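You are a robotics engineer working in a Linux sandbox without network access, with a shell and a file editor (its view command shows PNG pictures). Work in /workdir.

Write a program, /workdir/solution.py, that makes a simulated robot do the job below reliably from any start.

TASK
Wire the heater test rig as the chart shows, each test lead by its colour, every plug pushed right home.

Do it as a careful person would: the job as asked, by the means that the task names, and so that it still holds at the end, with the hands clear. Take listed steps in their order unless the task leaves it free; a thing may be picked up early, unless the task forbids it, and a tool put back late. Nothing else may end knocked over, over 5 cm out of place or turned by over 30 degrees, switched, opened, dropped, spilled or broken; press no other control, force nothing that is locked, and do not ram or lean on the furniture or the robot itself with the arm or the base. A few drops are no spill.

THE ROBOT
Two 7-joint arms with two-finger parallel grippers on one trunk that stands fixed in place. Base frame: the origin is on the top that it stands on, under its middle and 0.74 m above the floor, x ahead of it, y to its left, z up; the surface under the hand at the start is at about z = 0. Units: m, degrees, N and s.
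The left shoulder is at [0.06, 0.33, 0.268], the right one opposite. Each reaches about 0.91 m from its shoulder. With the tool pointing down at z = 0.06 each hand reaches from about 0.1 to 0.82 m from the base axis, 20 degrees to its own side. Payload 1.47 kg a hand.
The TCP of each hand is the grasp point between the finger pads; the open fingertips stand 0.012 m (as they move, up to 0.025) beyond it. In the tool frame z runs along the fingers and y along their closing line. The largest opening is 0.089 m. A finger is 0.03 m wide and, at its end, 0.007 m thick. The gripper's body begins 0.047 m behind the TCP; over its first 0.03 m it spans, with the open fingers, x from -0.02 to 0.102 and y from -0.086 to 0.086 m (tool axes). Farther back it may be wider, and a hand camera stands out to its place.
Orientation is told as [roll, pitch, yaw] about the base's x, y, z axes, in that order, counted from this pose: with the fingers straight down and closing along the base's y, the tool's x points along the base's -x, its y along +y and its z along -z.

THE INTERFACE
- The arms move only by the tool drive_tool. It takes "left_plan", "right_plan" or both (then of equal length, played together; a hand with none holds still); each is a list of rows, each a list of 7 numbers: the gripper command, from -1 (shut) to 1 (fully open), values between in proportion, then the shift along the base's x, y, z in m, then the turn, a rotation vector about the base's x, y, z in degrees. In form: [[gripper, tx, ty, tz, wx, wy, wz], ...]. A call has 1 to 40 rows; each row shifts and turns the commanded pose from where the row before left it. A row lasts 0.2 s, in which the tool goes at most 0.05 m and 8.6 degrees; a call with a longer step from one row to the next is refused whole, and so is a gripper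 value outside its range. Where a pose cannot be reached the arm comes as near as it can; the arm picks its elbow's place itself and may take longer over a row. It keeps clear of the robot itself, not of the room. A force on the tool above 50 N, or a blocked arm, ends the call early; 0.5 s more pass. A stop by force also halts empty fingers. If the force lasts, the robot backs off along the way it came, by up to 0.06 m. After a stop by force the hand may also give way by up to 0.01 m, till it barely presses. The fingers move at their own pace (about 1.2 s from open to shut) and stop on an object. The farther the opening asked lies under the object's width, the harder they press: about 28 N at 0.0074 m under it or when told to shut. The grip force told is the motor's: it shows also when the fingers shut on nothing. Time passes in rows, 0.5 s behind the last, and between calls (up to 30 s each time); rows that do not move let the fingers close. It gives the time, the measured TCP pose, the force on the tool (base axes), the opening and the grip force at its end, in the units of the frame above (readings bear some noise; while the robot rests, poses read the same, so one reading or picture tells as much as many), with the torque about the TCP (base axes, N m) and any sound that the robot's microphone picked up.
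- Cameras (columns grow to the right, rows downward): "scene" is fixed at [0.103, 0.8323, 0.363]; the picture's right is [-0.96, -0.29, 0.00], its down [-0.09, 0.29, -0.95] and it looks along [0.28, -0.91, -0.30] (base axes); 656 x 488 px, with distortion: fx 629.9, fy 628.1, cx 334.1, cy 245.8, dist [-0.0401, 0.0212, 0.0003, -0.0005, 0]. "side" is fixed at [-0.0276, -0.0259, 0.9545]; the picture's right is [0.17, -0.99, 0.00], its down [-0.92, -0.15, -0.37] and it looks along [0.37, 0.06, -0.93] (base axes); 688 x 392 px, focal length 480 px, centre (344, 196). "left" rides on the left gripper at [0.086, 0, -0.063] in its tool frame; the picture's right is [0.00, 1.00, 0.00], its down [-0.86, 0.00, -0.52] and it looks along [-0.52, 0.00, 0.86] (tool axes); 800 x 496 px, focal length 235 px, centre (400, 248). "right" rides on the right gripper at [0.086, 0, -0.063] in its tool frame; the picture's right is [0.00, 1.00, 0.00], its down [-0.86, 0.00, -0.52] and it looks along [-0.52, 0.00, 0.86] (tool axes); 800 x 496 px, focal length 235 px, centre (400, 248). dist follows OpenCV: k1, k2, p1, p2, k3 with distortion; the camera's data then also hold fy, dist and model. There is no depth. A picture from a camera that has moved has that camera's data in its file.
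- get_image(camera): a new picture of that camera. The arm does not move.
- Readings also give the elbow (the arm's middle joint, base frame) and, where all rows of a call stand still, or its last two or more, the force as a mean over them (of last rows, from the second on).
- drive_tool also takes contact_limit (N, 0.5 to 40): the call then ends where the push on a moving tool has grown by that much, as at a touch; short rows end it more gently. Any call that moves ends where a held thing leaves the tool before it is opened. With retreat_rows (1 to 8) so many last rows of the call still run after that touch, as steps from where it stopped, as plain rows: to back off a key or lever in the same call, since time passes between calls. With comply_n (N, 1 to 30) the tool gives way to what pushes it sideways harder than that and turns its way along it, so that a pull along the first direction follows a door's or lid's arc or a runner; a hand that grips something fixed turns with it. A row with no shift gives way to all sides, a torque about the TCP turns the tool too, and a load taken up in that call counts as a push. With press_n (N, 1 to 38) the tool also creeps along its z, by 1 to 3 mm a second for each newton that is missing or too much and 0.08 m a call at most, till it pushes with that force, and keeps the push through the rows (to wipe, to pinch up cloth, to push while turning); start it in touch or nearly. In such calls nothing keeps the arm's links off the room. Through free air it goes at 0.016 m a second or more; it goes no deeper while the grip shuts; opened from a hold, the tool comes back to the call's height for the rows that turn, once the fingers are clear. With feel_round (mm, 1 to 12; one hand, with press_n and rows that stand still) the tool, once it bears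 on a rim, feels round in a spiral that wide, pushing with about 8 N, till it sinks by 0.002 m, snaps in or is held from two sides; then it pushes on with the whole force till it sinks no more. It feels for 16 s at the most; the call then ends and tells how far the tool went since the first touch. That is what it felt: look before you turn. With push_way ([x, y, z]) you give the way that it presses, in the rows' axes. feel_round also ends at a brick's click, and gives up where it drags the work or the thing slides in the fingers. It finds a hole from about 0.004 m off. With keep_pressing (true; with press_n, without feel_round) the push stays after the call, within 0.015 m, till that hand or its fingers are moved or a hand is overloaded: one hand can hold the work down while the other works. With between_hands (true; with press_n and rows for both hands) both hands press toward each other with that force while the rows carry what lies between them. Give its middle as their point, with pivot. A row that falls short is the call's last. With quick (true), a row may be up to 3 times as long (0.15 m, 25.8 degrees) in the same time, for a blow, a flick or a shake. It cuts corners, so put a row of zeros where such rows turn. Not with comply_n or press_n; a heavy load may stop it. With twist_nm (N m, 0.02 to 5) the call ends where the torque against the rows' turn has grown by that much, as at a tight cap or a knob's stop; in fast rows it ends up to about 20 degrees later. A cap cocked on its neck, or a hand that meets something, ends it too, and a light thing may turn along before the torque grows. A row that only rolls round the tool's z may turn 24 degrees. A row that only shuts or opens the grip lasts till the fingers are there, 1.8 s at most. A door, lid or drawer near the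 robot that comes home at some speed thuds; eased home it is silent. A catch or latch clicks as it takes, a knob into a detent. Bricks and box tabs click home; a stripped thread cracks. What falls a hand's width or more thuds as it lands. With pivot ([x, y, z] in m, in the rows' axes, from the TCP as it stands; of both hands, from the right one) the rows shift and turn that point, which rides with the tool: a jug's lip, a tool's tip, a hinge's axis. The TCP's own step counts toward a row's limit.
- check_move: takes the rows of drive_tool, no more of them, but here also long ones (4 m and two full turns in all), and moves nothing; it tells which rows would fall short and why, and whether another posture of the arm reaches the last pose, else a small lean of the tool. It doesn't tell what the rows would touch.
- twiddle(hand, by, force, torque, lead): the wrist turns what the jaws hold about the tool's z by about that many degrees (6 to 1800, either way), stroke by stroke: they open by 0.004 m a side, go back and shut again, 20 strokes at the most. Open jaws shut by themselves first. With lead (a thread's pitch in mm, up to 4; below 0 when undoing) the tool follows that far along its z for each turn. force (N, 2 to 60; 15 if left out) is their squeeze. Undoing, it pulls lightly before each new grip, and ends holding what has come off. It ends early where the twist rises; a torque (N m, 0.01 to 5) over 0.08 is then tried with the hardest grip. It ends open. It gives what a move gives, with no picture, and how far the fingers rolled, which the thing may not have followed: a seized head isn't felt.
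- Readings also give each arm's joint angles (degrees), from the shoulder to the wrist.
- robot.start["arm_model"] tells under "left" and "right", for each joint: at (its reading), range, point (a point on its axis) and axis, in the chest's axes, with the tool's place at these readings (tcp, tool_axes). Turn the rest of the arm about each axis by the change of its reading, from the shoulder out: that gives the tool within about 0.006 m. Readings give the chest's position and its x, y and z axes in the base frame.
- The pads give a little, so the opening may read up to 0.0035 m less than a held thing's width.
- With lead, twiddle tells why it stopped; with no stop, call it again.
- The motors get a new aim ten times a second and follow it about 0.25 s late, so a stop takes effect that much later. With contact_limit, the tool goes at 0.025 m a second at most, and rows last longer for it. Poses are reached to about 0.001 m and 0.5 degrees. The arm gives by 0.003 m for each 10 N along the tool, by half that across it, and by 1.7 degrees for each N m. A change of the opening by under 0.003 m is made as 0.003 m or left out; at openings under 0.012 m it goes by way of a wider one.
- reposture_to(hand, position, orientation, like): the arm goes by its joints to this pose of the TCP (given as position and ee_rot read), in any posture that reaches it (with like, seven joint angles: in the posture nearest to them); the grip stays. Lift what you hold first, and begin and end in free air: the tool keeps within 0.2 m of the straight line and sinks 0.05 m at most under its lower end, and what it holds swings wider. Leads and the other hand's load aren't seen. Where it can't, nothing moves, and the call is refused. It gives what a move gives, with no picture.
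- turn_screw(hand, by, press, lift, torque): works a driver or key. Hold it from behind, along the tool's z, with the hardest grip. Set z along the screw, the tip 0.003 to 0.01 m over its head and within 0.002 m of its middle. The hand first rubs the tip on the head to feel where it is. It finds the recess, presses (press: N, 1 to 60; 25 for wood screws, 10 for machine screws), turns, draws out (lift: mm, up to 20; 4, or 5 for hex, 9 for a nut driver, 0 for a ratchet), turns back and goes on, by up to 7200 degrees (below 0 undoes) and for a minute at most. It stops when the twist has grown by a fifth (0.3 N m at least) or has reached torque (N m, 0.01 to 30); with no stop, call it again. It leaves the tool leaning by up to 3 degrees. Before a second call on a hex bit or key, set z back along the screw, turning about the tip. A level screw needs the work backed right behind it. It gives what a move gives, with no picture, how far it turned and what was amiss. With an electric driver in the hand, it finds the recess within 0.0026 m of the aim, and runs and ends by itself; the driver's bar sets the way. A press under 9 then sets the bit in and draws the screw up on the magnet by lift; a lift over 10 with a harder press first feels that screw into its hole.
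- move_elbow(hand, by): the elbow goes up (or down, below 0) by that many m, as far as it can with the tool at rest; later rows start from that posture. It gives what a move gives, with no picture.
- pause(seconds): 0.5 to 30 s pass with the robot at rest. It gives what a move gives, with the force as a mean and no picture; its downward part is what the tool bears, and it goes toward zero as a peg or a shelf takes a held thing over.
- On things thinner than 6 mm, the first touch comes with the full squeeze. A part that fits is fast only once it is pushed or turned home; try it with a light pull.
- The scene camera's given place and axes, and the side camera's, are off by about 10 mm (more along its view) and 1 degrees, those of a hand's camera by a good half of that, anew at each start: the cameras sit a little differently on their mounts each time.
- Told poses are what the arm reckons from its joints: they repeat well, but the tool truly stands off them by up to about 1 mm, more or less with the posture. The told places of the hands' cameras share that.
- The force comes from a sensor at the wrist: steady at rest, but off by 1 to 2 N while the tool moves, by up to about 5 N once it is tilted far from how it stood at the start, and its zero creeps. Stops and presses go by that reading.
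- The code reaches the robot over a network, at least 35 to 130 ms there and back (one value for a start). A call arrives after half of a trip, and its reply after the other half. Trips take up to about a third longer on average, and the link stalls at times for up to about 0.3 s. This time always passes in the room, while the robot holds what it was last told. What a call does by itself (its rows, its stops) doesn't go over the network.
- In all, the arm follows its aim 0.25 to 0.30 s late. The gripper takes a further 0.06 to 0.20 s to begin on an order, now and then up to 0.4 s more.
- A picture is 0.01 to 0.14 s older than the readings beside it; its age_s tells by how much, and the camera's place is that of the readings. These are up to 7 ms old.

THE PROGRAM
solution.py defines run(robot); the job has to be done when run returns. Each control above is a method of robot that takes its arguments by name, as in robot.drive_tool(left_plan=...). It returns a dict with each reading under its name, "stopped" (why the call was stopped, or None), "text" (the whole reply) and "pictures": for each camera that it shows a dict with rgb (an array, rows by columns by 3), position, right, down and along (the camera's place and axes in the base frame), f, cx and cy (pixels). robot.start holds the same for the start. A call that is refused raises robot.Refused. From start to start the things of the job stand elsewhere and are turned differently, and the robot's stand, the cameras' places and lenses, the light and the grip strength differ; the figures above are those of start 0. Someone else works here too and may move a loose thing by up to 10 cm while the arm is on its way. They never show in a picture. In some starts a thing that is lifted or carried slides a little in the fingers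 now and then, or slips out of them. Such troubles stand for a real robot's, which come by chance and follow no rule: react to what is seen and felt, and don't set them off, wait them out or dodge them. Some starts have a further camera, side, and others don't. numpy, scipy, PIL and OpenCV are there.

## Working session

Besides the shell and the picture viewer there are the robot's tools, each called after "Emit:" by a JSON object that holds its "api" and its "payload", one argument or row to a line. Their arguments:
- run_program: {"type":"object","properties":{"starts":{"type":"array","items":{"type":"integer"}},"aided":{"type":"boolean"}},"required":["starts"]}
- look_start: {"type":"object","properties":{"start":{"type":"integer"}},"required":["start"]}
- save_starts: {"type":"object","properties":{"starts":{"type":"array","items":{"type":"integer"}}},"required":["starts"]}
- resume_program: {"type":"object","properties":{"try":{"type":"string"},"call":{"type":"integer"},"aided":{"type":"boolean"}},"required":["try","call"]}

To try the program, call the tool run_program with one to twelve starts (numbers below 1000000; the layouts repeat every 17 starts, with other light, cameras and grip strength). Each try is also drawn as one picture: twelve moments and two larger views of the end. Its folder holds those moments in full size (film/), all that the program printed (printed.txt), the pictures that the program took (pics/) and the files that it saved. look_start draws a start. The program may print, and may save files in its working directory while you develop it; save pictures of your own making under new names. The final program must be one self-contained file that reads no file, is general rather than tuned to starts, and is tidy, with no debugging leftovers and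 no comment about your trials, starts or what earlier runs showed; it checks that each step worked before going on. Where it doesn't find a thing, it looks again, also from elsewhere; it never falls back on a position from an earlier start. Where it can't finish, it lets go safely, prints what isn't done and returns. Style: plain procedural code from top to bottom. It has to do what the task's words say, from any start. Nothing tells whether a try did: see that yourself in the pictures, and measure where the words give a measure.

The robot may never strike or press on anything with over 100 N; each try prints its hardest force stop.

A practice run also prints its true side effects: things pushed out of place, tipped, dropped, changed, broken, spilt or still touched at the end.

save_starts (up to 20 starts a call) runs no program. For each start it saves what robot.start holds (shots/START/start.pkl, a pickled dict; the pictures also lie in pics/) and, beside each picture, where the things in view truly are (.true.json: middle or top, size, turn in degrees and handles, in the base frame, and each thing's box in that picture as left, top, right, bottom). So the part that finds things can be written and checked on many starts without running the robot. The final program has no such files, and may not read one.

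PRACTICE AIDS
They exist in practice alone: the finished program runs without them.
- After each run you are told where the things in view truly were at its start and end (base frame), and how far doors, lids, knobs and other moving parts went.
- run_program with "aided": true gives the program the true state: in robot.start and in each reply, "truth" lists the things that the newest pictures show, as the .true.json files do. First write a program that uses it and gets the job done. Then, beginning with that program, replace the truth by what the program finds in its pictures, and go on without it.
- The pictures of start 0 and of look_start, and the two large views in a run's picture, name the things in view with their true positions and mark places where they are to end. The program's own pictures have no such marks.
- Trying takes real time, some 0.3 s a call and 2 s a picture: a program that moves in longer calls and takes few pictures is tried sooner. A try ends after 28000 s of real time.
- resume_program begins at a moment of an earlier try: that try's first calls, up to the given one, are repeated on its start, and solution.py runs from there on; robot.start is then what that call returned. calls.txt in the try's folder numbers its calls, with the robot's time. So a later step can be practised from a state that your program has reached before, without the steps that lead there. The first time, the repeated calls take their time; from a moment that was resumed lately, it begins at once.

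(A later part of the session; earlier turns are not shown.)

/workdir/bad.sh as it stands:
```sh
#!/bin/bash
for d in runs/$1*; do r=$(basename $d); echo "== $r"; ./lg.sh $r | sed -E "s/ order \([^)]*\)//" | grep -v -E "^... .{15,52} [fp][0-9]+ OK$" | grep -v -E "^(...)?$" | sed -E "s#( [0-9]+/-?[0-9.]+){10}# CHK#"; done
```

Emit:
{"api": "run_program", "payload": {
  "starts": [100,117,76,74,75,78,84,71,69,77,72,82]
}}

```text
start 100: the program ran to its end; ended at 1205 s after 545 calls; force stops 0; side effects: none; picture: runs/018_start100/film.png
truly, at the start (base frame, m): white test lead middle [0.472, -0.319, 0.003]; white banana plug middle [0.383, -0.153, 0.006], turned 51.0 degrees; white banana plug middle [0.561, -0.486, 0.006], turned 150.0 degrees; brown test lead middle [0.359, -0.225, 0.003]; brown banana plug middle [0.271, -0.057, 0.006], turned 178.0 degrees; brown banana plug middle [0.448, -0.392, 0.006], turned 48.0 degrees; blue test lead middle [0.425, -0.399, 0.003]; blue banana plug middle [0.325, -0.239, 0.006], turned 71.0 degrees; blue banana plug middle [0.528, -0.557, 0.006], turned 159.0 degrees; yellow test lead middle [0.316, -0.254, 0.003]; yellow banana plug middle [0.223, -0.09, 0.006], turned -178.0 degrees; yellow banana plug middle [0.412, -0.418, 0.006], turned 64.0 degrees; red test lead middle [0.379, -0.467, 0.003]; red banana plug middle [0.276, -0.309, 0.006], turned 56.0 degrees; red banana plug middle [0.482, -0.626, 0.006], turned -179.0 degrees; wiring chart middle [0.657, -0.148, 0.133], turned -59.0 degrees
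truly, at the end (base frame, m): white test lead middle [0.396, -0.305, 0.014]; white banana plug middle [0.411, -0.166, 0.032], turned 88.0 degrees; white banana plug middle [0.526, -0.356, 0.032], turned 125.0 degrees; brown test lead middle [0.345, -0.241, 0.014]; brown banana plug middle [0.386, -0.125, 0.032], turned 108.0 degrees; brown banana plug middle [0.458, -0.243, 0.032], turned -59.0 degrees; blue test lead middle [0.314, -0.196, 0.015]; blue banana plug middle [0.432, -0.203, 0.032], turned -72.0 degrees; blue banana plug middle [0.365, -0.089, 0.032], turned 152.0 degrees; yellow test lead middle [0.452, -0.428, 0.015]; yellow banana plug middle [0.572, -0.434, 0.032], turned 21.0 degrees; yellow banana plug middle [0.504, -0.32, 0.032], turned 175.0 degrees; red test lead middle [0.429, -0.387, 0.015]; red banana plug middle [0.551, -0.397, 0.032], turned 121.0 degrees; red banana plug middle [0.479, -0.279, 0.032], turned 180.0 degrees

start 117: the program ran to its end; ended at 1186 s after 559 calls; force stops 0; side effects: none; picture: runs/018_start117/film.png
truly, at the start (base frame, m): white test lead middle [0.472, -0.319, 0.003]; white banana plug middle [0.383, -0.153, 0.006], turned 51.0 degrees; white banana plug middle [0.561, -0.486, 0.006], turned 150.0 degrees; brown test lead middle [0.359, -0.225, 0.003]; brown banana plug middle [0.271, -0.057, 0.006], turned 178.0 degrees; brown banana plug middle [0.448, -0.392, 0.006], turned 48.0 degrees; blue test lead middle [0.425, -0.399, 0.003]; blue banana plug middle [0.325, -0.239, 0.006], turned 71.0 degrees; blue banana plug middle [0.528, -0.557, 0.006], turned 159.0 degrees; yellow test lead middle [0.316, -0.254, 0.003]; yellow banana plug middle [0.223, -0.09,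 0.006], turned -178.0 degrees; yellow banana plug middle [0.412, -0.418, 0.006], turned 64.0 degrees; red test lead middle [0.379, -0.467, 0.003]; red banana plug middle [0.276, -0.309, 0.006], turned 56.0 degrees; red banana plug middle [0.482, -0.626, 0.006], turned -179.0 degrees; wiring chart middle [0.657, -0.148, 0.133], turned -59.0 degrees
truly, at the end (base frame, m): white test lead middle [0.396, -0.305, 0.014]; white banana plug middle [0.411, -0.166, 0.032], turned 44.0 degrees; white banana plug middle [0.526, -0.356, 0.032], turned 124.0 degrees; brown test lead middle [0.345, -0.242, 0.014]; brown banana plug middle [0.386, -0.125, 0.032], turned -40.0 degrees; brown banana plug middle [0.458, -0.243, 0.032], turned -59.0 degrees; blue test lead middle [0.319, -0.202, 0.015]; blue banana plug middle [0.433, -0.202, 0.032], turned 87.0 degrees; blue banana plug middle [0.364, -0.089, 0.032], turned -142.0 degrees; yellow test lead middle [0.452, -0.427, 0.015]; yellow banana plug middle [0.572, -0.433, 0.032], turned 102.0 degrees; yellow banana plug middle [0.504, -0.32, 0.032], turned 144.0 degrees; red test lead middle [0.429, -0.386, 0.015]; red banana plug middle [0.551, -0.397, 0.032], turned 121.0 degrees; red banana plug middle [0.479, -0.279, 0.032], turned 126.0 degrees

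start 76: the program ran to its end; ended at 1031 s after 519 calls; force stops 0; side effects: none; picture: runs/018_start76/film.png
truly, at the start (base frame, m): white test lead middle [0.269, -0.18, 0.003]; white banana plug middle [0.298, 0.007, 0.006], turned 126.0 degrees; white banana plug middle [0.232, -0.365, 0.006], turned 171.0 degrees; brown test lead middle [0.231, -0.138, 0.003]; brown banana plug middle [0.263, 0.048, 0.006], turned -6.0 degrees; brown banana plug middle [0.202, -0.325, 0.006], turned 30.0 degrees; blue test lead middle [0.191, -0.156, 0.003]; blue banana plug middle [0.23, 0.029, 0.006], turned 36.0 degrees; blue banana plug middle [0.151, -0.341, 0.006], turned 127.0 degrees; yellow test lead middle [0.169, 0.038, 0.003]; yellow banana plug middle [0.183, 0.227, 0.006], turned 153.0 degrees; yellow banana plug middle [0.156, -0.15, 0.006], turned 21.0 degrees; red test lead middle [0.257, -0.04, 0.003]; red banana plug middle [0.271, 0.147, 0.006], turned 1.0 degrees; red banana plug middle [0.259, -0.227, 0.01], turned 174.0 degrees; wiring chart middle [0.523, -0.131, 0.133], turned -100.0 degrees
truly, at the end (base frame, m): white test lead middle [0.223, -0.08, 0.016]; white banana plug middle [0.288, -0.202, 0.032], turned 78.0 degrees; white banana plug middle [0.327, 0.016, 0.032], turned 80.0 degrees; brown test lead middle [0.224, 0.015, 0.016]; brown banana plug middle [0.31, -0.072, 0.032], turned 45.0 degrees; brown banana plug middle [0.335, 0.064, 0.032], turned 173.0 degrees; blue test lead middle [0.231, 0.053, 0.016]; blue banana plug middle [0.341, 0.105, 0.032], turned 59.0 degrees; blue banana plug middle [0.318, -0.025, 0.032], turned 162.0 degrees; yellow test lead middle [0.184, -0.209, 0.017];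 yellow banana plug middle [0.272, -0.291, 0.032], turned 80.0 degrees; yellow banana plug middle [0.295, -0.161, 0.032], turned 79.0 degrees; red test lead middle [0.195, -0.162, 0.015]; red banana plug middle [0.279, -0.249, 0.032], turned 71.0 degrees; red banana plug middle [0.303, -0.113, 0.032], turned 147.0 degrees

start 74: the program ran to its end; ended at 1016 s after 512 calls; force stops 0; side effects: none; picture: runs/018_start74/film.png
truly, at the start (base frame, m): white test lead middle [0.33, -0.069, 0.003]; white banana plug middle [0.369, 0.115, 0.006], turned 1.0 degrees; white banana plug middle [0.313, -0.257, 0.006], turned 132.0 degrees; brown test lead middle [0.285, -0.135, 0.003]; brown banana plug middle [0.317, 0.051, 0.006], turned 154.0 degrees; brown banana plug middle [0.26, -0.322, 0.006], turned 22.0 degrees; blue test lead middle [0.234, -0.163, 0.003]; blue banana plug middle [0.276, 0.021, 0.006], turned 35.0 degrees; blue banana plug middle [0.189, -0.347, 0.006], turned 125.0 degrees; yellow test lead middle [0.242, 0.06, 0.003]; yellow banana plug middle [0.279, 0.246, 0.006], turned 147.0 degrees; yellow banana plug middle [0.207, -0.125, 0.006], turned 14.0 degrees; red test lead middle [0.134, -0.007, 0.003]; red banana plug middle [0.207, 0.167, 0.006], turned 0.0 degrees; red banana plug middle [0.059, -0.18, 0.006], turned 126.0 degrees; wiring chart middle [0.571, -0.117, 0.133], turned -104.0 degrees
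truly, at the end (base frame, m): white test lead middle [0.275, -0.045, 0.015]; white banana plug middle [0.331, -0.173, 0.032], turned 74.0 degrees; white banana plug middle [0.384, 0.043, 0.032], turned 77.0 degrees; brown test lead middle [0.284, 0.049, 0.014]; brown banana plug middle [0.363, -0.045, 0.032], turned 12.0 degrees; brown banana plug middle [0.395, 0.089, 0.032], turned 132.0 degrees; blue test lead middle [0.294, 0.088, 0.021]; blue banana plug middle [0.374, 0.002, 0.032], turned -104.0 degrees; blue banana plug middle [0.405, 0.13, 0.032], turned -104.0 degrees; yellow test lead middle [0.228, -0.177, 0.015]; yellow banana plug middle [0.31, -0.26, 0.032], turned 72.0 degrees; yellow banana plug middle [0.342, -0.132, 0.032], turned 76.0 degrees; red test lead middle [0.24, -0.13, 0.018]; red banana plug middle [0.32, -0.22, 0.032], turned 66.0 degrees; red banana plug middle [0.353, -0.086, 0.032], turned -93.0 degrees

start 75: the program ran to its end; ended at 1002 s after 509 calls; force stops 0; side effects: none; picture: runs/018_start75/film.png
truly, at the start (base frame, m): white test lead middle [0.365, -0.03, 0.003]; white banana plug middle [0.411, 0.153, 0.006], turned 9.0 degrees; white banana plug middle [0.317, -0.213, 0.006], turned 108.0 degrees; brown test lead middle [0.332, -0.017, 0.003]; brown banana plug middle [0.375, 0.167, 0.006], turned 134.0 degrees; brown banana plug middle [0.287, -0.201, 0.006], turned 12.0 degrees; blue test lead middle [0.284, -0.086, 0.003]; blue banana plug middle [0.3, 0.1, 0.006], turned 134.0 degrees; blue banana plug middle [0.233, -0.268, 0.006], turned 115.0 degrees; yellow test lead middle [0.232, 0.099, 0.003]; yellow banana plug middle [0.259, 0.286, 0.006], turned 150.0 degrees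; yellow banana plug middle [0.207, -0.088, 0.006], turned 17.0 degrees; red test lead middle [0.166, -0.029, 0.003]; red banana plug middle [0.223, 0.151, 0.006], turned 6.0 degrees; red banana plug middle [0.109, -0.209, 0.006], turned 131.0 degrees; wiring chart middle [0.611, -0.054, 0.133], turned -102.0 degrees
truly, at the end (base frame, m): white test lead middle [0.312, 0.008, 0.015]; white banana plug middle [0.419, 0.1, 0.032], turned 54.0 degrees; white banana plug middle [0.372, -0.117, 0.032], turned -144.0 degrees; brown test lead middle [0.32, 0.101, 0.015]; brown banana plug middle [0.429, 0.147, 0.032], turned -17.0 degrees; brown banana plug middle [0.4, 0.012, 0.032], turned -107.0 degrees; blue test lead middle [0.327, 0.145, 0.016]; blue banana plug middle [0.409, 0.059, 0.032], turned 139.0 degrees; blue banana plug middle [0.438, 0.188, 0.032], turned -130.0 degrees; yellow test lead middle [0.272, -0.12, 0.015]; yellow banana plug middle [0.382, -0.076, 0.032], turned -101.0 degrees; yellow banana plug middle [0.355, -0.205, 0.032], turned 126.0 degrees; red test lead middle [0.279, -0.078, 0.018]; red banana plug middle [0.362, -0.164, 0.032], turned 67.0 degrees; red banana plug middle [0.39, -0.029, 0.032], turned 70.0 degrees

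start 78: the program ran to its end; ended at 1098 s after 541 calls; force stops 0; side effects: none; picture: runs/018_start78/film.png
truly, at the start (base frame, m): white test lead middle [0.334, -0.008, 0.003]; white banana plug middle [0.384, 0.174, 0.006], turned 17.0 degrees; white banana plug middle [0.284, -0.191, 0.006], turned 72.0 degrees; brown test lead middle [0.282, -0.049, 0.003]; brown banana plug middle [0.355, 0.125, 0.006], turned 81.0 degrees; brown banana plug middle [0.228, -0.229, 0.006], turned 13.0 degrees; blue test lead middle [0.295, 0.063, 0.003]; blue banana plug middle [0.351, 0.244, 0.006], turned 40.0 degrees; blue banana plug middle [0.238, -0.117, 0.006], turned 108.0 degrees; yellow test lead middle [0.214, -0.029, 0.003]; yellow banana plug middle [0.267, 0.152, 0.006], turned 141.0 degrees; yellow banana plug middle [0.162, -0.211, 0.006], turned 9.0 degrees; red test lead middle [0.231, 0.094, 0.003]; red banana plug middle [0.297, 0.271, 0.006], turned 3.0 degrees; red banana plug middle [0.164, -0.082, 0.006], turned 128.0 degrees; knurled nut middle [0.401, 0.5, 0.091], turned -104.0 degrees
truly, at the end (base frame, m): white test lead middle [0.295, 0.037, 0.014]; white banana plug middle [0.348, -0.092, 0.032], turned 45.0 degrees; white banana plug middle [0.403, 0.123, 0.032], turned 78.0 degrees; brown test lead middle [0.311, 0.131, 0.017]; brown banana plug middle [0.381, 0.036, 0.032], turned 77.0 degrees; brown banana plug middle [0.415, 0.169, 0.032], turned -125.0 degrees; blue test lead middle [0.313, 0.174, 0.016]; blue banana plug middle [0.426, 0.21, 0.032], turned -62.0 degrees; blue banana plug middle [0.393, 0.082, 0.032], turned 150.0 degrees; yellow test lead middle [0.267, -0.069, 0.02]; yellow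 banana plug middle [0.326, -0.179, 0.032], turned -105.0 degrees; yellow banana plug middle [0.358, -0.052, 0.032], turned -103.0 degrees; red test lead middle [0.257, -0.046, 0.014]; red banana plug middle [0.371, -0.005, 0.032], turned 25.0 degrees; red banana plug middle [0.335, -0.138, 0.032], turned 145.0 degrees

start 84: the program ran to its end; ended at 946 s after 479 calls; force stops 0; side effects: none; picture: runs/018_start84/film.png
truly, at the start (base frame, m): white test lead middle [0.361, 0.062, 0.003]; white banana plug middle [0.365, 0.251, 0.006], turned 22.0 degrees; white banana plug middle [0.357, -0.127, 0.006], turned 121.0 degrees; brown test lead middle [0.328, 0.077, 0.003]; brown banana plug middle [0.333, 0.266, 0.006], turned 148.0 degrees; brown banana plug middle [0.324, -0.112, 0.006], turned 18.0 degrees; blue test lead middle [0.395, -0.073, 0.003]; blue banana plug middle [0.379, 0.115, 0.006], turned 51.0 degrees; blue banana plug middle [0.409, -0.262, 0.006], turned 152.0 degrees; yellow test lead middle [0.255, 0.124, 0.003]; yellow banana plug middle [0.255, 0.313, 0.006], turned 158.0 degrees; yellow banana plug middle [0.257, -0.065, 0.006], turned 26.0 degrees; red test lead middle [0.172, 0.065, 0.003]; red banana plug middle [0.203, 0.251, 0.006], turned 14.0 degrees; red banana plug middle [0.139, -0.121, 0.006], turned 139.0 degrees; wiring chart middle [0.617, 0.064, 0.133], turned -90.0 degrees
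truly, at the end (base frame, m): white test lead middle [0.315, 0.041, 0.014]; white banana plug middle [0.397, -0.07, 0.032], turned 91.0 degrees; white banana plug middle [0.401, 0.151, 0.032], turned 91.0 degrees; brown test lead middle [0.303, 0.131, 0.014]; brown banana plug middle [0.4, 0.2, 0.032], turned 62.0 degrees; brown banana plug middle [0.399, 0.062, 0.032], turned -92.0 degrees; blue test lead middle [0.303, 0.179, 0.014]; blue banana plug middle [0.4, 0.109, 0.032], turned 65.0 degrees; blue banana plug middle [0.402, 0.242, 0.032], turned 105.0 degrees; yellow test lead middle [0.298, -0.093, 0.015]; yellow banana plug middle [0.397, -0.028, 0.032], turned -44.0 degrees; yellow banana plug middle [0.396, -0.16, 0.032], turned -138.0 degrees; red test lead middle [0.298, -0.048, 0.016]; red banana plug middle [0.396, -0.118, 0.032], turned 124.0 degrees; red banana plug middle [0.398, 0.02, 0.032], turned 162.0 degrees

start 71: the program ran to its end; ended at 968 s after 488 calls; force stops 0; side effects: none; picture: runs/018_start71/film.png
truly, at the start (base frame, m): white test lead middle [0.37, 0.047, 0.003]; white banana plug middle [0.359, 0.236, 0.006], turned 26.0 degrees; white banana plug middle [0.379, -0.142, 0.006], turned 125.0 degrees; brown test lead middle [0.322, -0.093, 0.003]; brown banana plug middle [0.312, 0.093, 0.006], turned 8.0 degrees; brown banana plug middle [0.339, -0.28, 0.006], turned 3.0 degrees; blue test lead middle [0.284, -0.079, 0.003]; blue banana plug middle [0.272, 0.11, 0.006], turned 45.0 degrees; blue banana plug middle [0.293, -0.267, 0.006], turned 148.0 degrees; yellow test lead middle [0.219, 0.041, 0.003]; yellow banana plug middle [0.168, 0.223, 0.006], turned 174.0 degrees; yellow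 banana plug middle [0.272, -0.141, 0.006], turned 41.0 degrees; red test lead middle [0.322, -0.007, 0.004]; red banana plug middle [0.331, 0.181, 0.006], turned 7.0 degrees; red banana plug middle [0.307, -0.196, 0.006], turned -169.0 degrees; scrap tray middle [0.382, 0.366, 0.013], turned -86.0 degrees
truly, at the end (base frame, m): white test lead middle [0.313, -0.004, 0.014]; white banana plug middle [0.391, 0.112, 0.032], turned 50.0 degrees; white banana plug middle [0.405, -0.109, 0.032], turned 97.0 degrees; brown test lead middle [0.293, 0.088, 0.015]; brown banana plug middle [0.397, 0.023, 0.032], turned -46.0 degrees; brown banana plug middle [0.388, 0.16, 0.032], turned -120.0 degrees; blue test lead middle [0.292, 0.131, 0.015]; blue banana plug middle [0.394, 0.071, 0.032], turned 70.0 degrees; blue banana plug middle [0.386, 0.202, 0.032], turned -139.0 degrees; yellow test lead middle [0.306, -0.139, 0.017]; yellow banana plug middle [0.411, -0.199, 0.032], turned 94.0 degrees; yellow banana plug middle [0.403, -0.067, 0.032], turned 94.0 degrees; red test lead middle [0.305, -0.091, 0.015]; red banana plug middle [0.407, -0.157, 0.032], turned 67.0 degrees; red banana plug middle [0.4, -0.019, 0.032], turned -142.0 degrees

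start 69: the program ran to its end; ended at 1071 s after 512 calls; force stops 0; side effects: none; picture: runs/018_start69/film.png
truly, at the start (base frame, m): white test lead middle [0.326, -0.192, 0.003]; white banana plug middle [0.351, -0.005, 0.006], turned 15.0 degrees; white banana plug middle [0.3, -0.379, 0.006], turned 114.0 degrees; brown test lead middle [0.309, -0.086, 0.003]; brown banana plug middle [0.344, 0.099, 0.006], turned 139.0 degrees; brown banana plug middle [0.275, -0.272, 0.006], turned 9.0 degrees; blue test lead middle [0.245, -0.234, 0.003]; blue banana plug middle [0.281, -0.049, 0.006], turned 30.0 degrees; blue banana plug middle [0.208, -0.42, 0.006], turned 134.0 degrees; yellow test lead middle [0.212, -0.045, 0.003]; yellow banana plug middle [0.201, 0.143, 0.006], turned 149.0 degrees; yellow banana plug middle [0.223, -0.234, 0.006], turned 9.0 degrees; red test lead middle [0.19, -0.046, 0.004]; red banana plug middle [0.247, 0.134, 0.006], turned 164.0 degrees; red banana plug middle [0.152, -0.23, 0.006], turned -5.0 degrees; wiring chart middle [0.594, -0.192, 0.133], turned -98.0 degrees
truly, at the end (base frame, m): white test lead middle [0.293, -0.149, 0.014]; white banana plug middle [0.39, -0.053, 0.032], turned 83.0 degrees; white banana plug middle [0.361, -0.272, 0.032], turned -123.0 degrees; brown test lead middle [0.289, -0.06, 0.015]; brown banana plug middle [0.379, -0.142, 0.032], turned 65.0 degrees; brown banana plug middle [0.397, -0.005, 0.032], turned -130.0 degrees; blue test lead middle [0.296, -0.014, 0.016]; blue banana plug middle [0.385, -0.094, 0.032], turned 58.0 degrees; blue banana plug middle [0.402, 0.037, 0.032], turned -108.0 degrees; yellow test lead middle [0.266, -0.303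, 0.019]; yellow banana plug middle [0.367, -0.231, 0.032], turned 68.0 degrees; yellow banana plug middle [0.35, -0.362, 0.032], turned -82.0 degrees; red test lead middle [0.266, -0.239, 0.014]; red banana plug middle [0.354, -0.32, 0.032], turned 82.0 degrees; red banana plug middle [0.373, -0.183, 0.032], turned 83.0 degrees

start 77: the program ran to its end; ended at 1013 s after 512 calls; force stops 0; side effects: none; picture: runs/018_start77/film.png
truly, at the start (base frame, m): white test lead middle [0.316, -0.168, 0.004]; white banana plug middle [0.317, 0.02, 0.006], turned 176.0 degrees; white banana plug middle [0.334, -0.357, 0.006], turned 3.0 degrees; brown test lead middle [0.335, -0.101, 0.007]; brown banana plug middle [0.35, 0.086, 0.006], turned 4.0 degrees; brown banana plug middle [0.302, -0.286, 0.006], turned 176.0 degrees; blue test lead middle [0.291, -0.078, 0.003]; blue banana plug middle [0.305, 0.11, 0.006], turned 36.0 degrees; blue banana plug middle [0.276, -0.267, 0.006], turned 142.0 degrees; yellow test lead middle [0.189, -0.043, 0.003]; yellow banana plug middle [0.153, 0.142, 0.006], turned 170.0 degrees; yellow banana plug middle [0.226, -0.229, 0.006], turned 36.0 degrees; red test lead middle [0.164, -0.149, 0.003]; red banana plug middle [0.109, 0.031, 0.006], turned 64.0 degrees; red banana plug middle [0.188, -0.335, 0.006], turned 80.0 degrees; wiring chart middle [0.596, -0.102, 0.133], turned -89.0 degrees
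truly, at the end (base frame, m): white test lead middle [0.29, -0.107, 0.014]; white banana plug middle [0.372, 0.006, 0.032], turned 69.0 degrees; white banana plug middle [0.378, -0.216, 0.032], turned 92.0 degrees; brown test lead middle [0.275, -0.021, 0.015]; brown banana plug middle [0.371, 0.054, 0.032], turned -88.0 degrees; brown banana plug middle [0.375, -0.084, 0.032], turned -89.0 degrees; blue test lead middle [0.271, 0.03, 0.015]; blue banana plug middle [0.37, 0.096, 0.032], turned -50.0 degrees; blue banana plug middle [0.373, -0.036, 0.032], turned 100.0 degrees; yellow test lead middle [0.279, -0.242, 0.014]; yellow banana plug middle [0.38, -0.306, 0.032], turned 79.0 degrees; yellow banana plug middle [0.377, -0.174, 0.032], turned -119.0 degrees; red test lead middle [0.278, -0.199, 0.017]; red banana plug middle [0.378, -0.264, 0.032], turned 78.0 degrees; red banana plug middle [0.375, -0.126, 0.032], turned -160.0 degrees

start 72: the program ran to its end; ended at 1019 s after 535 calls; force stops 0; side effects: none; picture: runs/018_start72/film.png
truly, at the start (base frame, m): white test lead middle [0.294, -0.19, 0.003]; white banana plug middle [0.32, -0.004, 0.006], turned 3.0 degrees; white banana plug middle [0.286, -0.379, 0.006], turned 85.0 degrees; brown test lead middle [0.283, -0.077, 0.003]; brown banana plug middle [0.309, 0.11, 0.006], turned 106.0 degrees; brown banana plug middle [0.259, -0.265, 0.006], turned 10.0 degrees; blue test lead middle [0.243, -0.014, 0.003]; blue banana plug middle [0.282, 0.171, 0.006], turned 36.0 degrees; blue banana plug middle [0.203, -0.198, 0.006], turned 126.0 degrees; yellow test lead middle [0.187, -0.116, 0.003]; yellow banana plug middle [0.21, 0.072, 0.006], turned 151.0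 degrees; yellow banana plug middle [0.166, -0.304, 0.006], turned 19.0 degrees; red test lead middle [0.142, 0.016, 0.003]; red banana plug middle [0.13, 0.204, 0.006], turned 27.0 degrees; red banana plug middle [0.152, -0.173, 0.006], turned 152.0 degrees; wiring chart middle [0.56, -0.157, 0.133], turned -97.0 degrees
truly, at the end (base frame, m): white test lead middle [0.256, -0.102, 0.013]; white banana plug middle [0.326, -0.222, 0.032], turned 76.0 degrees; white banana plug middle [0.353, -0.002, 0.032], turned 168.0 degrees; brown test lead middle [0.252, -0.01, 0.015]; brown banana plug middle [0.342, -0.091, 0.032], turned 61.0 degrees; brown banana plug middle [0.36, 0.046, 0.032], turned 159.0 degrees; blue test lead middle [0.258, 0.038, 0.015]; blue banana plug middle [0.365, 0.087, 0.032], turned 71.0 degrees; blue banana plug middle [0.349, -0.044, 0.032], turned 42.0 degrees; yellow test lead middle [0.228, -0.228, 0.022]; yellow banana plug middle [0.314, -0.311, 0.032], turned 57.0 degrees; yellow banana plug middle [0.331, -0.18, 0.032], turned -109.0 degrees; red test lead middle [0.229, -0.193, 0.02]; red banana plug middle [0.337, -0.133, 0.032], turned 160.0 degrees; red banana plug middle [0.319, -0.27, 0.032], turned -110.0 degrees

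start 82: the program ran to its end; ended at 1083 s after 524 calls; force stops 0; side effects: none; picture: runs/018_start82/film.png
truly, at the start (base frame, m): white test lead middle [0.346, 0.012, 0.004]; white banana plug middle [0.308, 0.196, 0.006], turned 13.0 degrees; white banana plug middle [0.398, -0.17, 0.006], turned -77.0 degrees; brown test lead middle [0.365, -0.074, 0.003]; brown banana plug middle [0.336, 0.109, 0.006], turned -159.0 degrees; brown banana plug middle [0.365, -0.262, 0.006], turned 22.0 degrees; blue test lead middle [0.277, -0.057, 0.003]; blue banana plug middle [0.264, 0.132, 0.006], turned 61.0 degrees; blue banana plug middle [0.291, -0.245, 0.006], turned 129.0 degrees; yellow test lead middle [0.251, 0.089, 0.003]; yellow banana plug middle [0.263, 0.278, 0.006], turned 153.0 degrees; yellow banana plug middle [0.241, -0.1, 0.006], turned 23.0 degrees; red test lead middle [0.205, -0.072, 0.003]; red banana plug middle [0.163, 0.112, 0.006], turned 36.0 degrees; red banana plug middle [0.244, -0.257, 0.006], turned 161.0 degrees; wiring chart middle [0.595, 0.005, 0.133], turned -82.0 degrees
truly, at the end (base frame, m): white test lead middle [0.294, -0.036, 0.015]; white banana plug middle [0.392, -0.135, 0.032], turned 96.0 degrees; white banana plug middle [0.362, 0.085, 0.032], turned 101.0 degrees; brown test lead middle [0.269, 0.067, 0.013]; brown banana plug middle [0.374, -0.004, 0.032], turned -82.0 degrees; brown banana plug middle [0.354, 0.132, 0.032], turned -82.0 degrees; blue test lead middle [0.261, 0.095, 0.016]; blue banana plug middle [0.368, 0.043, 0.032], turned 71.0 degrees; blue banana plug middle [0.35, 0.174, 0.032], turned 131.0 degrees; yellow test lead middle [0.298, -0.173, 0.015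]; yellow banana plug middle [0.387, -0.093, 0.032], turned -77.0 degrees; yellow banana plug middle [0.404, -0.224, 0.032], turned 143.0 degrees; red test lead middle [0.291, -0.128, 0.016]; red banana plug middle [0.398, -0.183, 0.032], turned 63.0 degrees; red banana plug middle [0.38, -0.046, 0.032], turned -174.0 degrees
```

```bash
cd /workdir && cp -r src src_v5 && wc -l src/* && cat build.sh && ./bad.sh 018 | head -60
```

```text
   35 src/00_head.py
  254 src/10_motion.py
  134 src/20_see.py
   30 src/25_chart.py
  109 src/30_plugs.py
  100 src/40_survey.py
  329 src/50_plan.py
  290 src/60_work.py
   46 src/90_run.py
   42 src/dbg.py
   27 src/x_data.py
   17 src/x_ins.py
   24 src/x_probe.py
 1437 total
#!/bin/bash
cd /workdir; cat src/00_head.py src/dbg.py $(ls src/[1-8]*.py) ${1:-src/90_run.py} > solution.py; python3 -m py_compile solution.py
== 018_start100
 REF REF REF REF REF
014 whi2 Ld c0.3 t 11.7 -0.1 feel 0.6 off [ 10 1.2 -1.8] tipped 3 10.5 p20 OK
018 bro4 Rr c3.6 >r-24 m0.1 t 11.7 0 lay [ -168 220 -70.3]
024 blu3 Rr c3.4 >r8 t 11.7 0.3 lay [ -168 80 -57.4 ]
026 blu3 Ld c0.3 t 11.7 0.4 feel 0.3 off [ 10.3 1.8 -3.9] tipped 6 10.4 p22 OK
030 yel9 Rr c3.0 >r-8 t 11.7 0.4 lay [ -228 -240 -70.5]
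034 red8 Rd c0.0 t 11.7 0.4 fly 5 140 feel 0.1 off [ 11.5 0.2 -0.6] P 24 -0.2 F p13 OK
036 red8 Rd c0.4 t 12.3 -0.4 p13 OK CHK
== 018_start117
 REF REF REF REF REF
016 bro1 Rd c0.0 t 11.6 0.2 fly 1 0.74 feel 3.2 off [ 11.4 0.4 -0.6] P 23 -1.7 F p21 OK
018 bro4 Rr c3.6 >r-24 t 11.6 0.2 lay [ -168 220 -75.9]
024 blu3 Rr c3.3 >r0 t 11.6 0.1 lay [ -156 140 -57.2]
030 yel9 Rr c3.0 >r-8 t 11.6 1.1 lay [ -240 -240 -73.6]
032 yel9 Rr c3.6 >r-24 t 11.6 0.3 lay [ -120 -260 -58.1]
038 red8 Rd c0.3 t 12.1 0.1 p15 OK CHK
== 018_start69
016 whi7 Rd c0.7 t 11.7 2.1 lay [ -60 -300 -89.4]
020 whi2 Ld c1.2 >r-24 m0.4
034 red5 Ld c0.3 >d-4 t 11.7 0.3 f18 OK CHK
== 018_start71
028 yel6 Rr c4.3 >r-47 t 3.3 -0.9 lay [-72 220 83.1]
032 yel6 Ld c0.0 t 11.7 0.3 p12 OK CHK
== 018_start72
022 yel6 Ld c2.2 >d-4 m1.9 t 11.6 4.2 lay [-168 20 95.5]
028 blu3 Ld c0.2 >d-16 m0.1 t 12.9 5 lay [ -96 -20 -30.7]
030 blu3 Ld c2.0 >d-20 t 11.6 5.2 lay [ -132 0 -34.6]
032 blu3 Ld c0.6 >d-4 m0.7 t 11.9 4.7 feel 2.5 off [6.5 0.5 2.2] tipped -4 8.2 P 24 0.6 F p14 OK
038 red5 Ld c1.4 >d-4 t 11.6 0.2 f14 OK CHK
== 018_start74
012 whi2 Rd c0.4 r-8 t 12 -0.1 fly 7 40 !!104.4: the held thing left the to lay None
014 whi2 Rd c2.4 >d-20 r-8 t 12 0.1 fly 7 40 !!139.4: the held thing left the to lay None
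024 blu3 Lr c6.0 >r-127 t 3.6 -0.2 lay [ -228 80 -73.8]
028 blu3 Rd c0.2 t 11.6 0.4 feel -1 off [ 9 0.2 -2 ] tipped 3 9.8 p17 OK
036 red5 Ld c0.3 t 11.6 0.2 f13 OK CHK
== 018_start75
024 blu3 Rd c1.4 >d-4 m1.1 t 11.6 3.9 lay [ -276 40 -110]
026 blu3 Rd c0.1 t 11.6 0.4 feel -0.2 off [ 9.6 0.8 -2.5] tipped 4 10.6 p17 OK
028 yel9 Rd c0.0 t 11.6 0.5 fly 9 80 feel -0.4 off [ 8.6 0.2 -1.5] P 25 -0.1 F p17 OK
034 red5 Ld c0.3 t 11.6 0.1 f13 OK CHK
== 018_start76
016 bro1 Rd c0.8 >d-4 m2.3 t 11.5 4.1 lay [-144 160 91.2]
028 blu3 Rd c1.6 >d-20 m1.4 t 11.5 4.4 lay [ -216 180 -103]
032 yel6 Rr c4.6 >r-47 t 3.2 1 lay [-84 240 77.5]
036 yel6 Ld c0.4 t 11.5 0.2 tipped 2 10.8 p14 OK CHK
== 018_start77
026 yel6 Ld c2.2 m2.2 t 11.5 4 lay [-180 20 91.7]
030 red5 Lr c4.2 >r-37 t 7.2 0.4 lay [ -216 140 109 ]
032 red5 Rd c0.1 t 11.5 0 fly 8 0 feel 0.7 off [ 9.8 -0.1 -1.6] tipped 3 11.1 p15 OK
034 red5 Ld c1.6 m1.2 t 11.5 3.9 lay [-216 80 93.7 ]
036 red5 Ld c0.1 t 11.5 0.2 tipped 3 11.9 p13 OK CHK
== 018_start78
018 bro4 Rd c1.7 m1.9 t 12.1 3.9 lay [ -228 -20 -101]
026 blu3 Rd c0.2 >d-20 t 11.7 0.1 feel 4.9 off [ 11.1 2.2 -2 ] P 24 1.4 F p20 OK
032 yel9 Lr c4.2 >r-37 t 6.8 0.1 lay [ -204 -100 -93.1]
034 yel9 Rd c0.6 >d-4 m0.5 t 12.3 2.9 lay [ -96 -220 -13.6]
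038 yel6 Ld c0.1 t 12.1 0.1 f15 OK CHK
== 018_start82
016 bro4 Ld c0.4 r4 t 11.5 -0.4 fly 1 70 lay [ -84 -240 -100]
```

```bash
cd /workdir && cat src/00_head.py src/dbg.py src/90_run.py
```

```text
"""Wires the heater test rig: reads the chart, then plugs each test lead in, end by end."""
from itertools import permutations

import cv2
import numpy as np
from scipy import ndimage
from scipy.optimize import least_squares
from scipy.spatial.transform import Rotation

HANDS = {"left": 1, "right": -1}
FINGERS_DOWN = np.diag([-1.0, 1.0, -1.0])
FULL_GAP = 0.0888
TIP_REACH = 0.0248      # nearly shut fingertips stand this far beyond the TCP
WORK_GAP, LOOK_GAP = 0.019, 0.07
CARRY_Z, HOVER_Z, TRAVEL_Z = 0.09, 0.12, 0.17
WRIST_BACK = 0.247      # from the TCP to the wrist

# The rig. Its frame: origin on the bench under the middle of the socket row, x into the rig, y to the left.
SOCKET_Y = np.array([0.09 * (2 - k // 2) + 0.021 * (1 - 2 * (k % 2)) for k in range(10)])
SOCKET_Z = 0.033
RING_RADIUS, HOLE_RADIUS = 0.007, 0.0023
RIG_HALF_LENGTH = 0.228

# The leads' colours: log of red to green, log of blue to green, against a neutral ground.
COLOURS = {"white": (0.0, 0.0), "brown": (0.48, -0.31), "red": (1.09, -0.06), "yellow": (0.18, -1.25), "blue": (-0.5, 0.63)}

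# A plug, along its axis from its middle.
PIN_TIP, BODY_FRONT, BODY_BACK, PLUG_BACK = 0.027, 0.013, -0.015, -0.027
PLUG_RADIUS, CORD_RADIUS = 0.006, 0.002
BODY_HOLD = -0.008      # held here, the fingers stay clear of the socket
TAIL_HOLD = -0.033      # held here, the fingers' edges lie just behind the body

# A lead. Held level by one plug, it hangs down behind the hand, with the other plug's pin lowest.
LEAD_LENGTH = 0.38
HANG_BEHIND, HANG_BELOW = 0.068, 0.378


LOG = open("log.txt", "w")
np.set_printoptions(suppress=True, linewidth=200)


def note(*words):
    print(*words, file=LOG, flush=True)


def trace(job, hand, rows, options):
    r = job["reply"]
    note("  ", r["time_s"], hand[0], len(rows), r[hand + "_position"], r[hand + "_ee_rot"], "F", r[hand + "_wrist_force"], "gap", r[hand + "_finger_gap"],
          "el", np.round(r[hand + "_elbow"], 2).tolist(), "q", np.round(r[hand + "_joint angles"]).astype(int).tolist(), options or "", r.get("heard", ""), (r["stopped"] or "")[:110])


SHOTS = []


def keep(job, hand, picture, tag):
    import pickle
    name = "p%03d_%s.pkl" % (len(SHOTS), tag)
    SHOTS.append(name)
    small = dict(picture, rgb=cv2.imencode(".png", picture["rgb"])[1])
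    pickle.dump({"pic": small, "hand": hand, "mount": job["mount"].get(hand), "rig": job["rig"].get(hand), "pose": measured(job, hand),
                 "gap": job["reply"][hand + "_finger_gap"], "truth": job.get("truth")}, open(name, "wb"))
    note("shot", name)


def tell(word, g):
    note(word, g["colour"], g["socket"], g["hand"], "direct" if g["direct"] else "relay", "cost %.2f along %.3f roll %d mess %.2f" % (g["cost"], g["along"], g["pose"][5], g["mess"]),
         np.round(g["place"], 4), round(g["pose"][3]))


def spy(job, hand, colour):
    if "truth" not in job["robot"].start:
        return
    r = job["robot"].get_image(camera="scene")
    pose = measured(job, hand)
    for t in r["truth"]:
        if colour + " banana" in str(t):
            note("spy", np.round([*into_frame(pose[[0, 1, 3]], np.array(t["centre"])), t["centre"][2] - pose[2]], 3))


def survey(job):
    """Finds the rig, learns how the cameras sit and reads the chart. Gives what went wrong, or None."""
    first, rig = search_rig(job)
    if rig is None:
        return "the rig wasn't found"
    for hand in sorted(HANDS, key=lambda name: name != first):
        take_turn(job, hand)
        if calibrate(job, hand, rig):
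            rig = job["rig"][hand]
            job["wiring"] = job["wiring"] or study_chart(job, hand)
    return None if job["wiring"] else "the chart couldn't be read"


def wire_up(job):
    """Plugs in what lies loose, checks the sockets, and makes good what the check finds."""
    for goes in (30, 10, 5):
        for _ in range(goes):
            grip = choose(job) if len(job["seated"]) < len(SOCKET_Y) else None
            if grip is None:
                break
            handle(job, grip)
        inspect(job)
        if len(job["home"]) == len(SOCKET_Y):
            return
        for socket in sorted(job["seated"] - job["home"]):
            press_again(job, socket)


def run(robot):
    job = {"robot": robot, "reply": robot.start, "gap": {hand: WORK_GAP for hand in HANDS}, "tare": dict.fromkeys(HANDS, 0.0), "out": set(HANDS), "heard": "",
           "mount": {}, "rig": {}, "wiring": None, "seated": set(), "home": set(), "uppermost": None, "setbacks": []}
    job["aim"] = {hand: measured(job, hand) for hand in HANDS}
    trouble = survey(job)
    if trouble:
        print(f"Nothing is wired: {trouble}.")
    else:
        wire_up(job)
        view_from(job, 0.12, 0.0, 0.24, 9, "over")
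        for socket, colour in enumerate(job["wiring"]):
            if socket not in job["home"]:
                state = "may not be right home in" if socket in job["seated"] else "is still missing from"
                print(f"Not done: the {colour} plug {state} socket {socket + 1} from the left.")
    for hand in job["out"]:
        park(job, hand)
```

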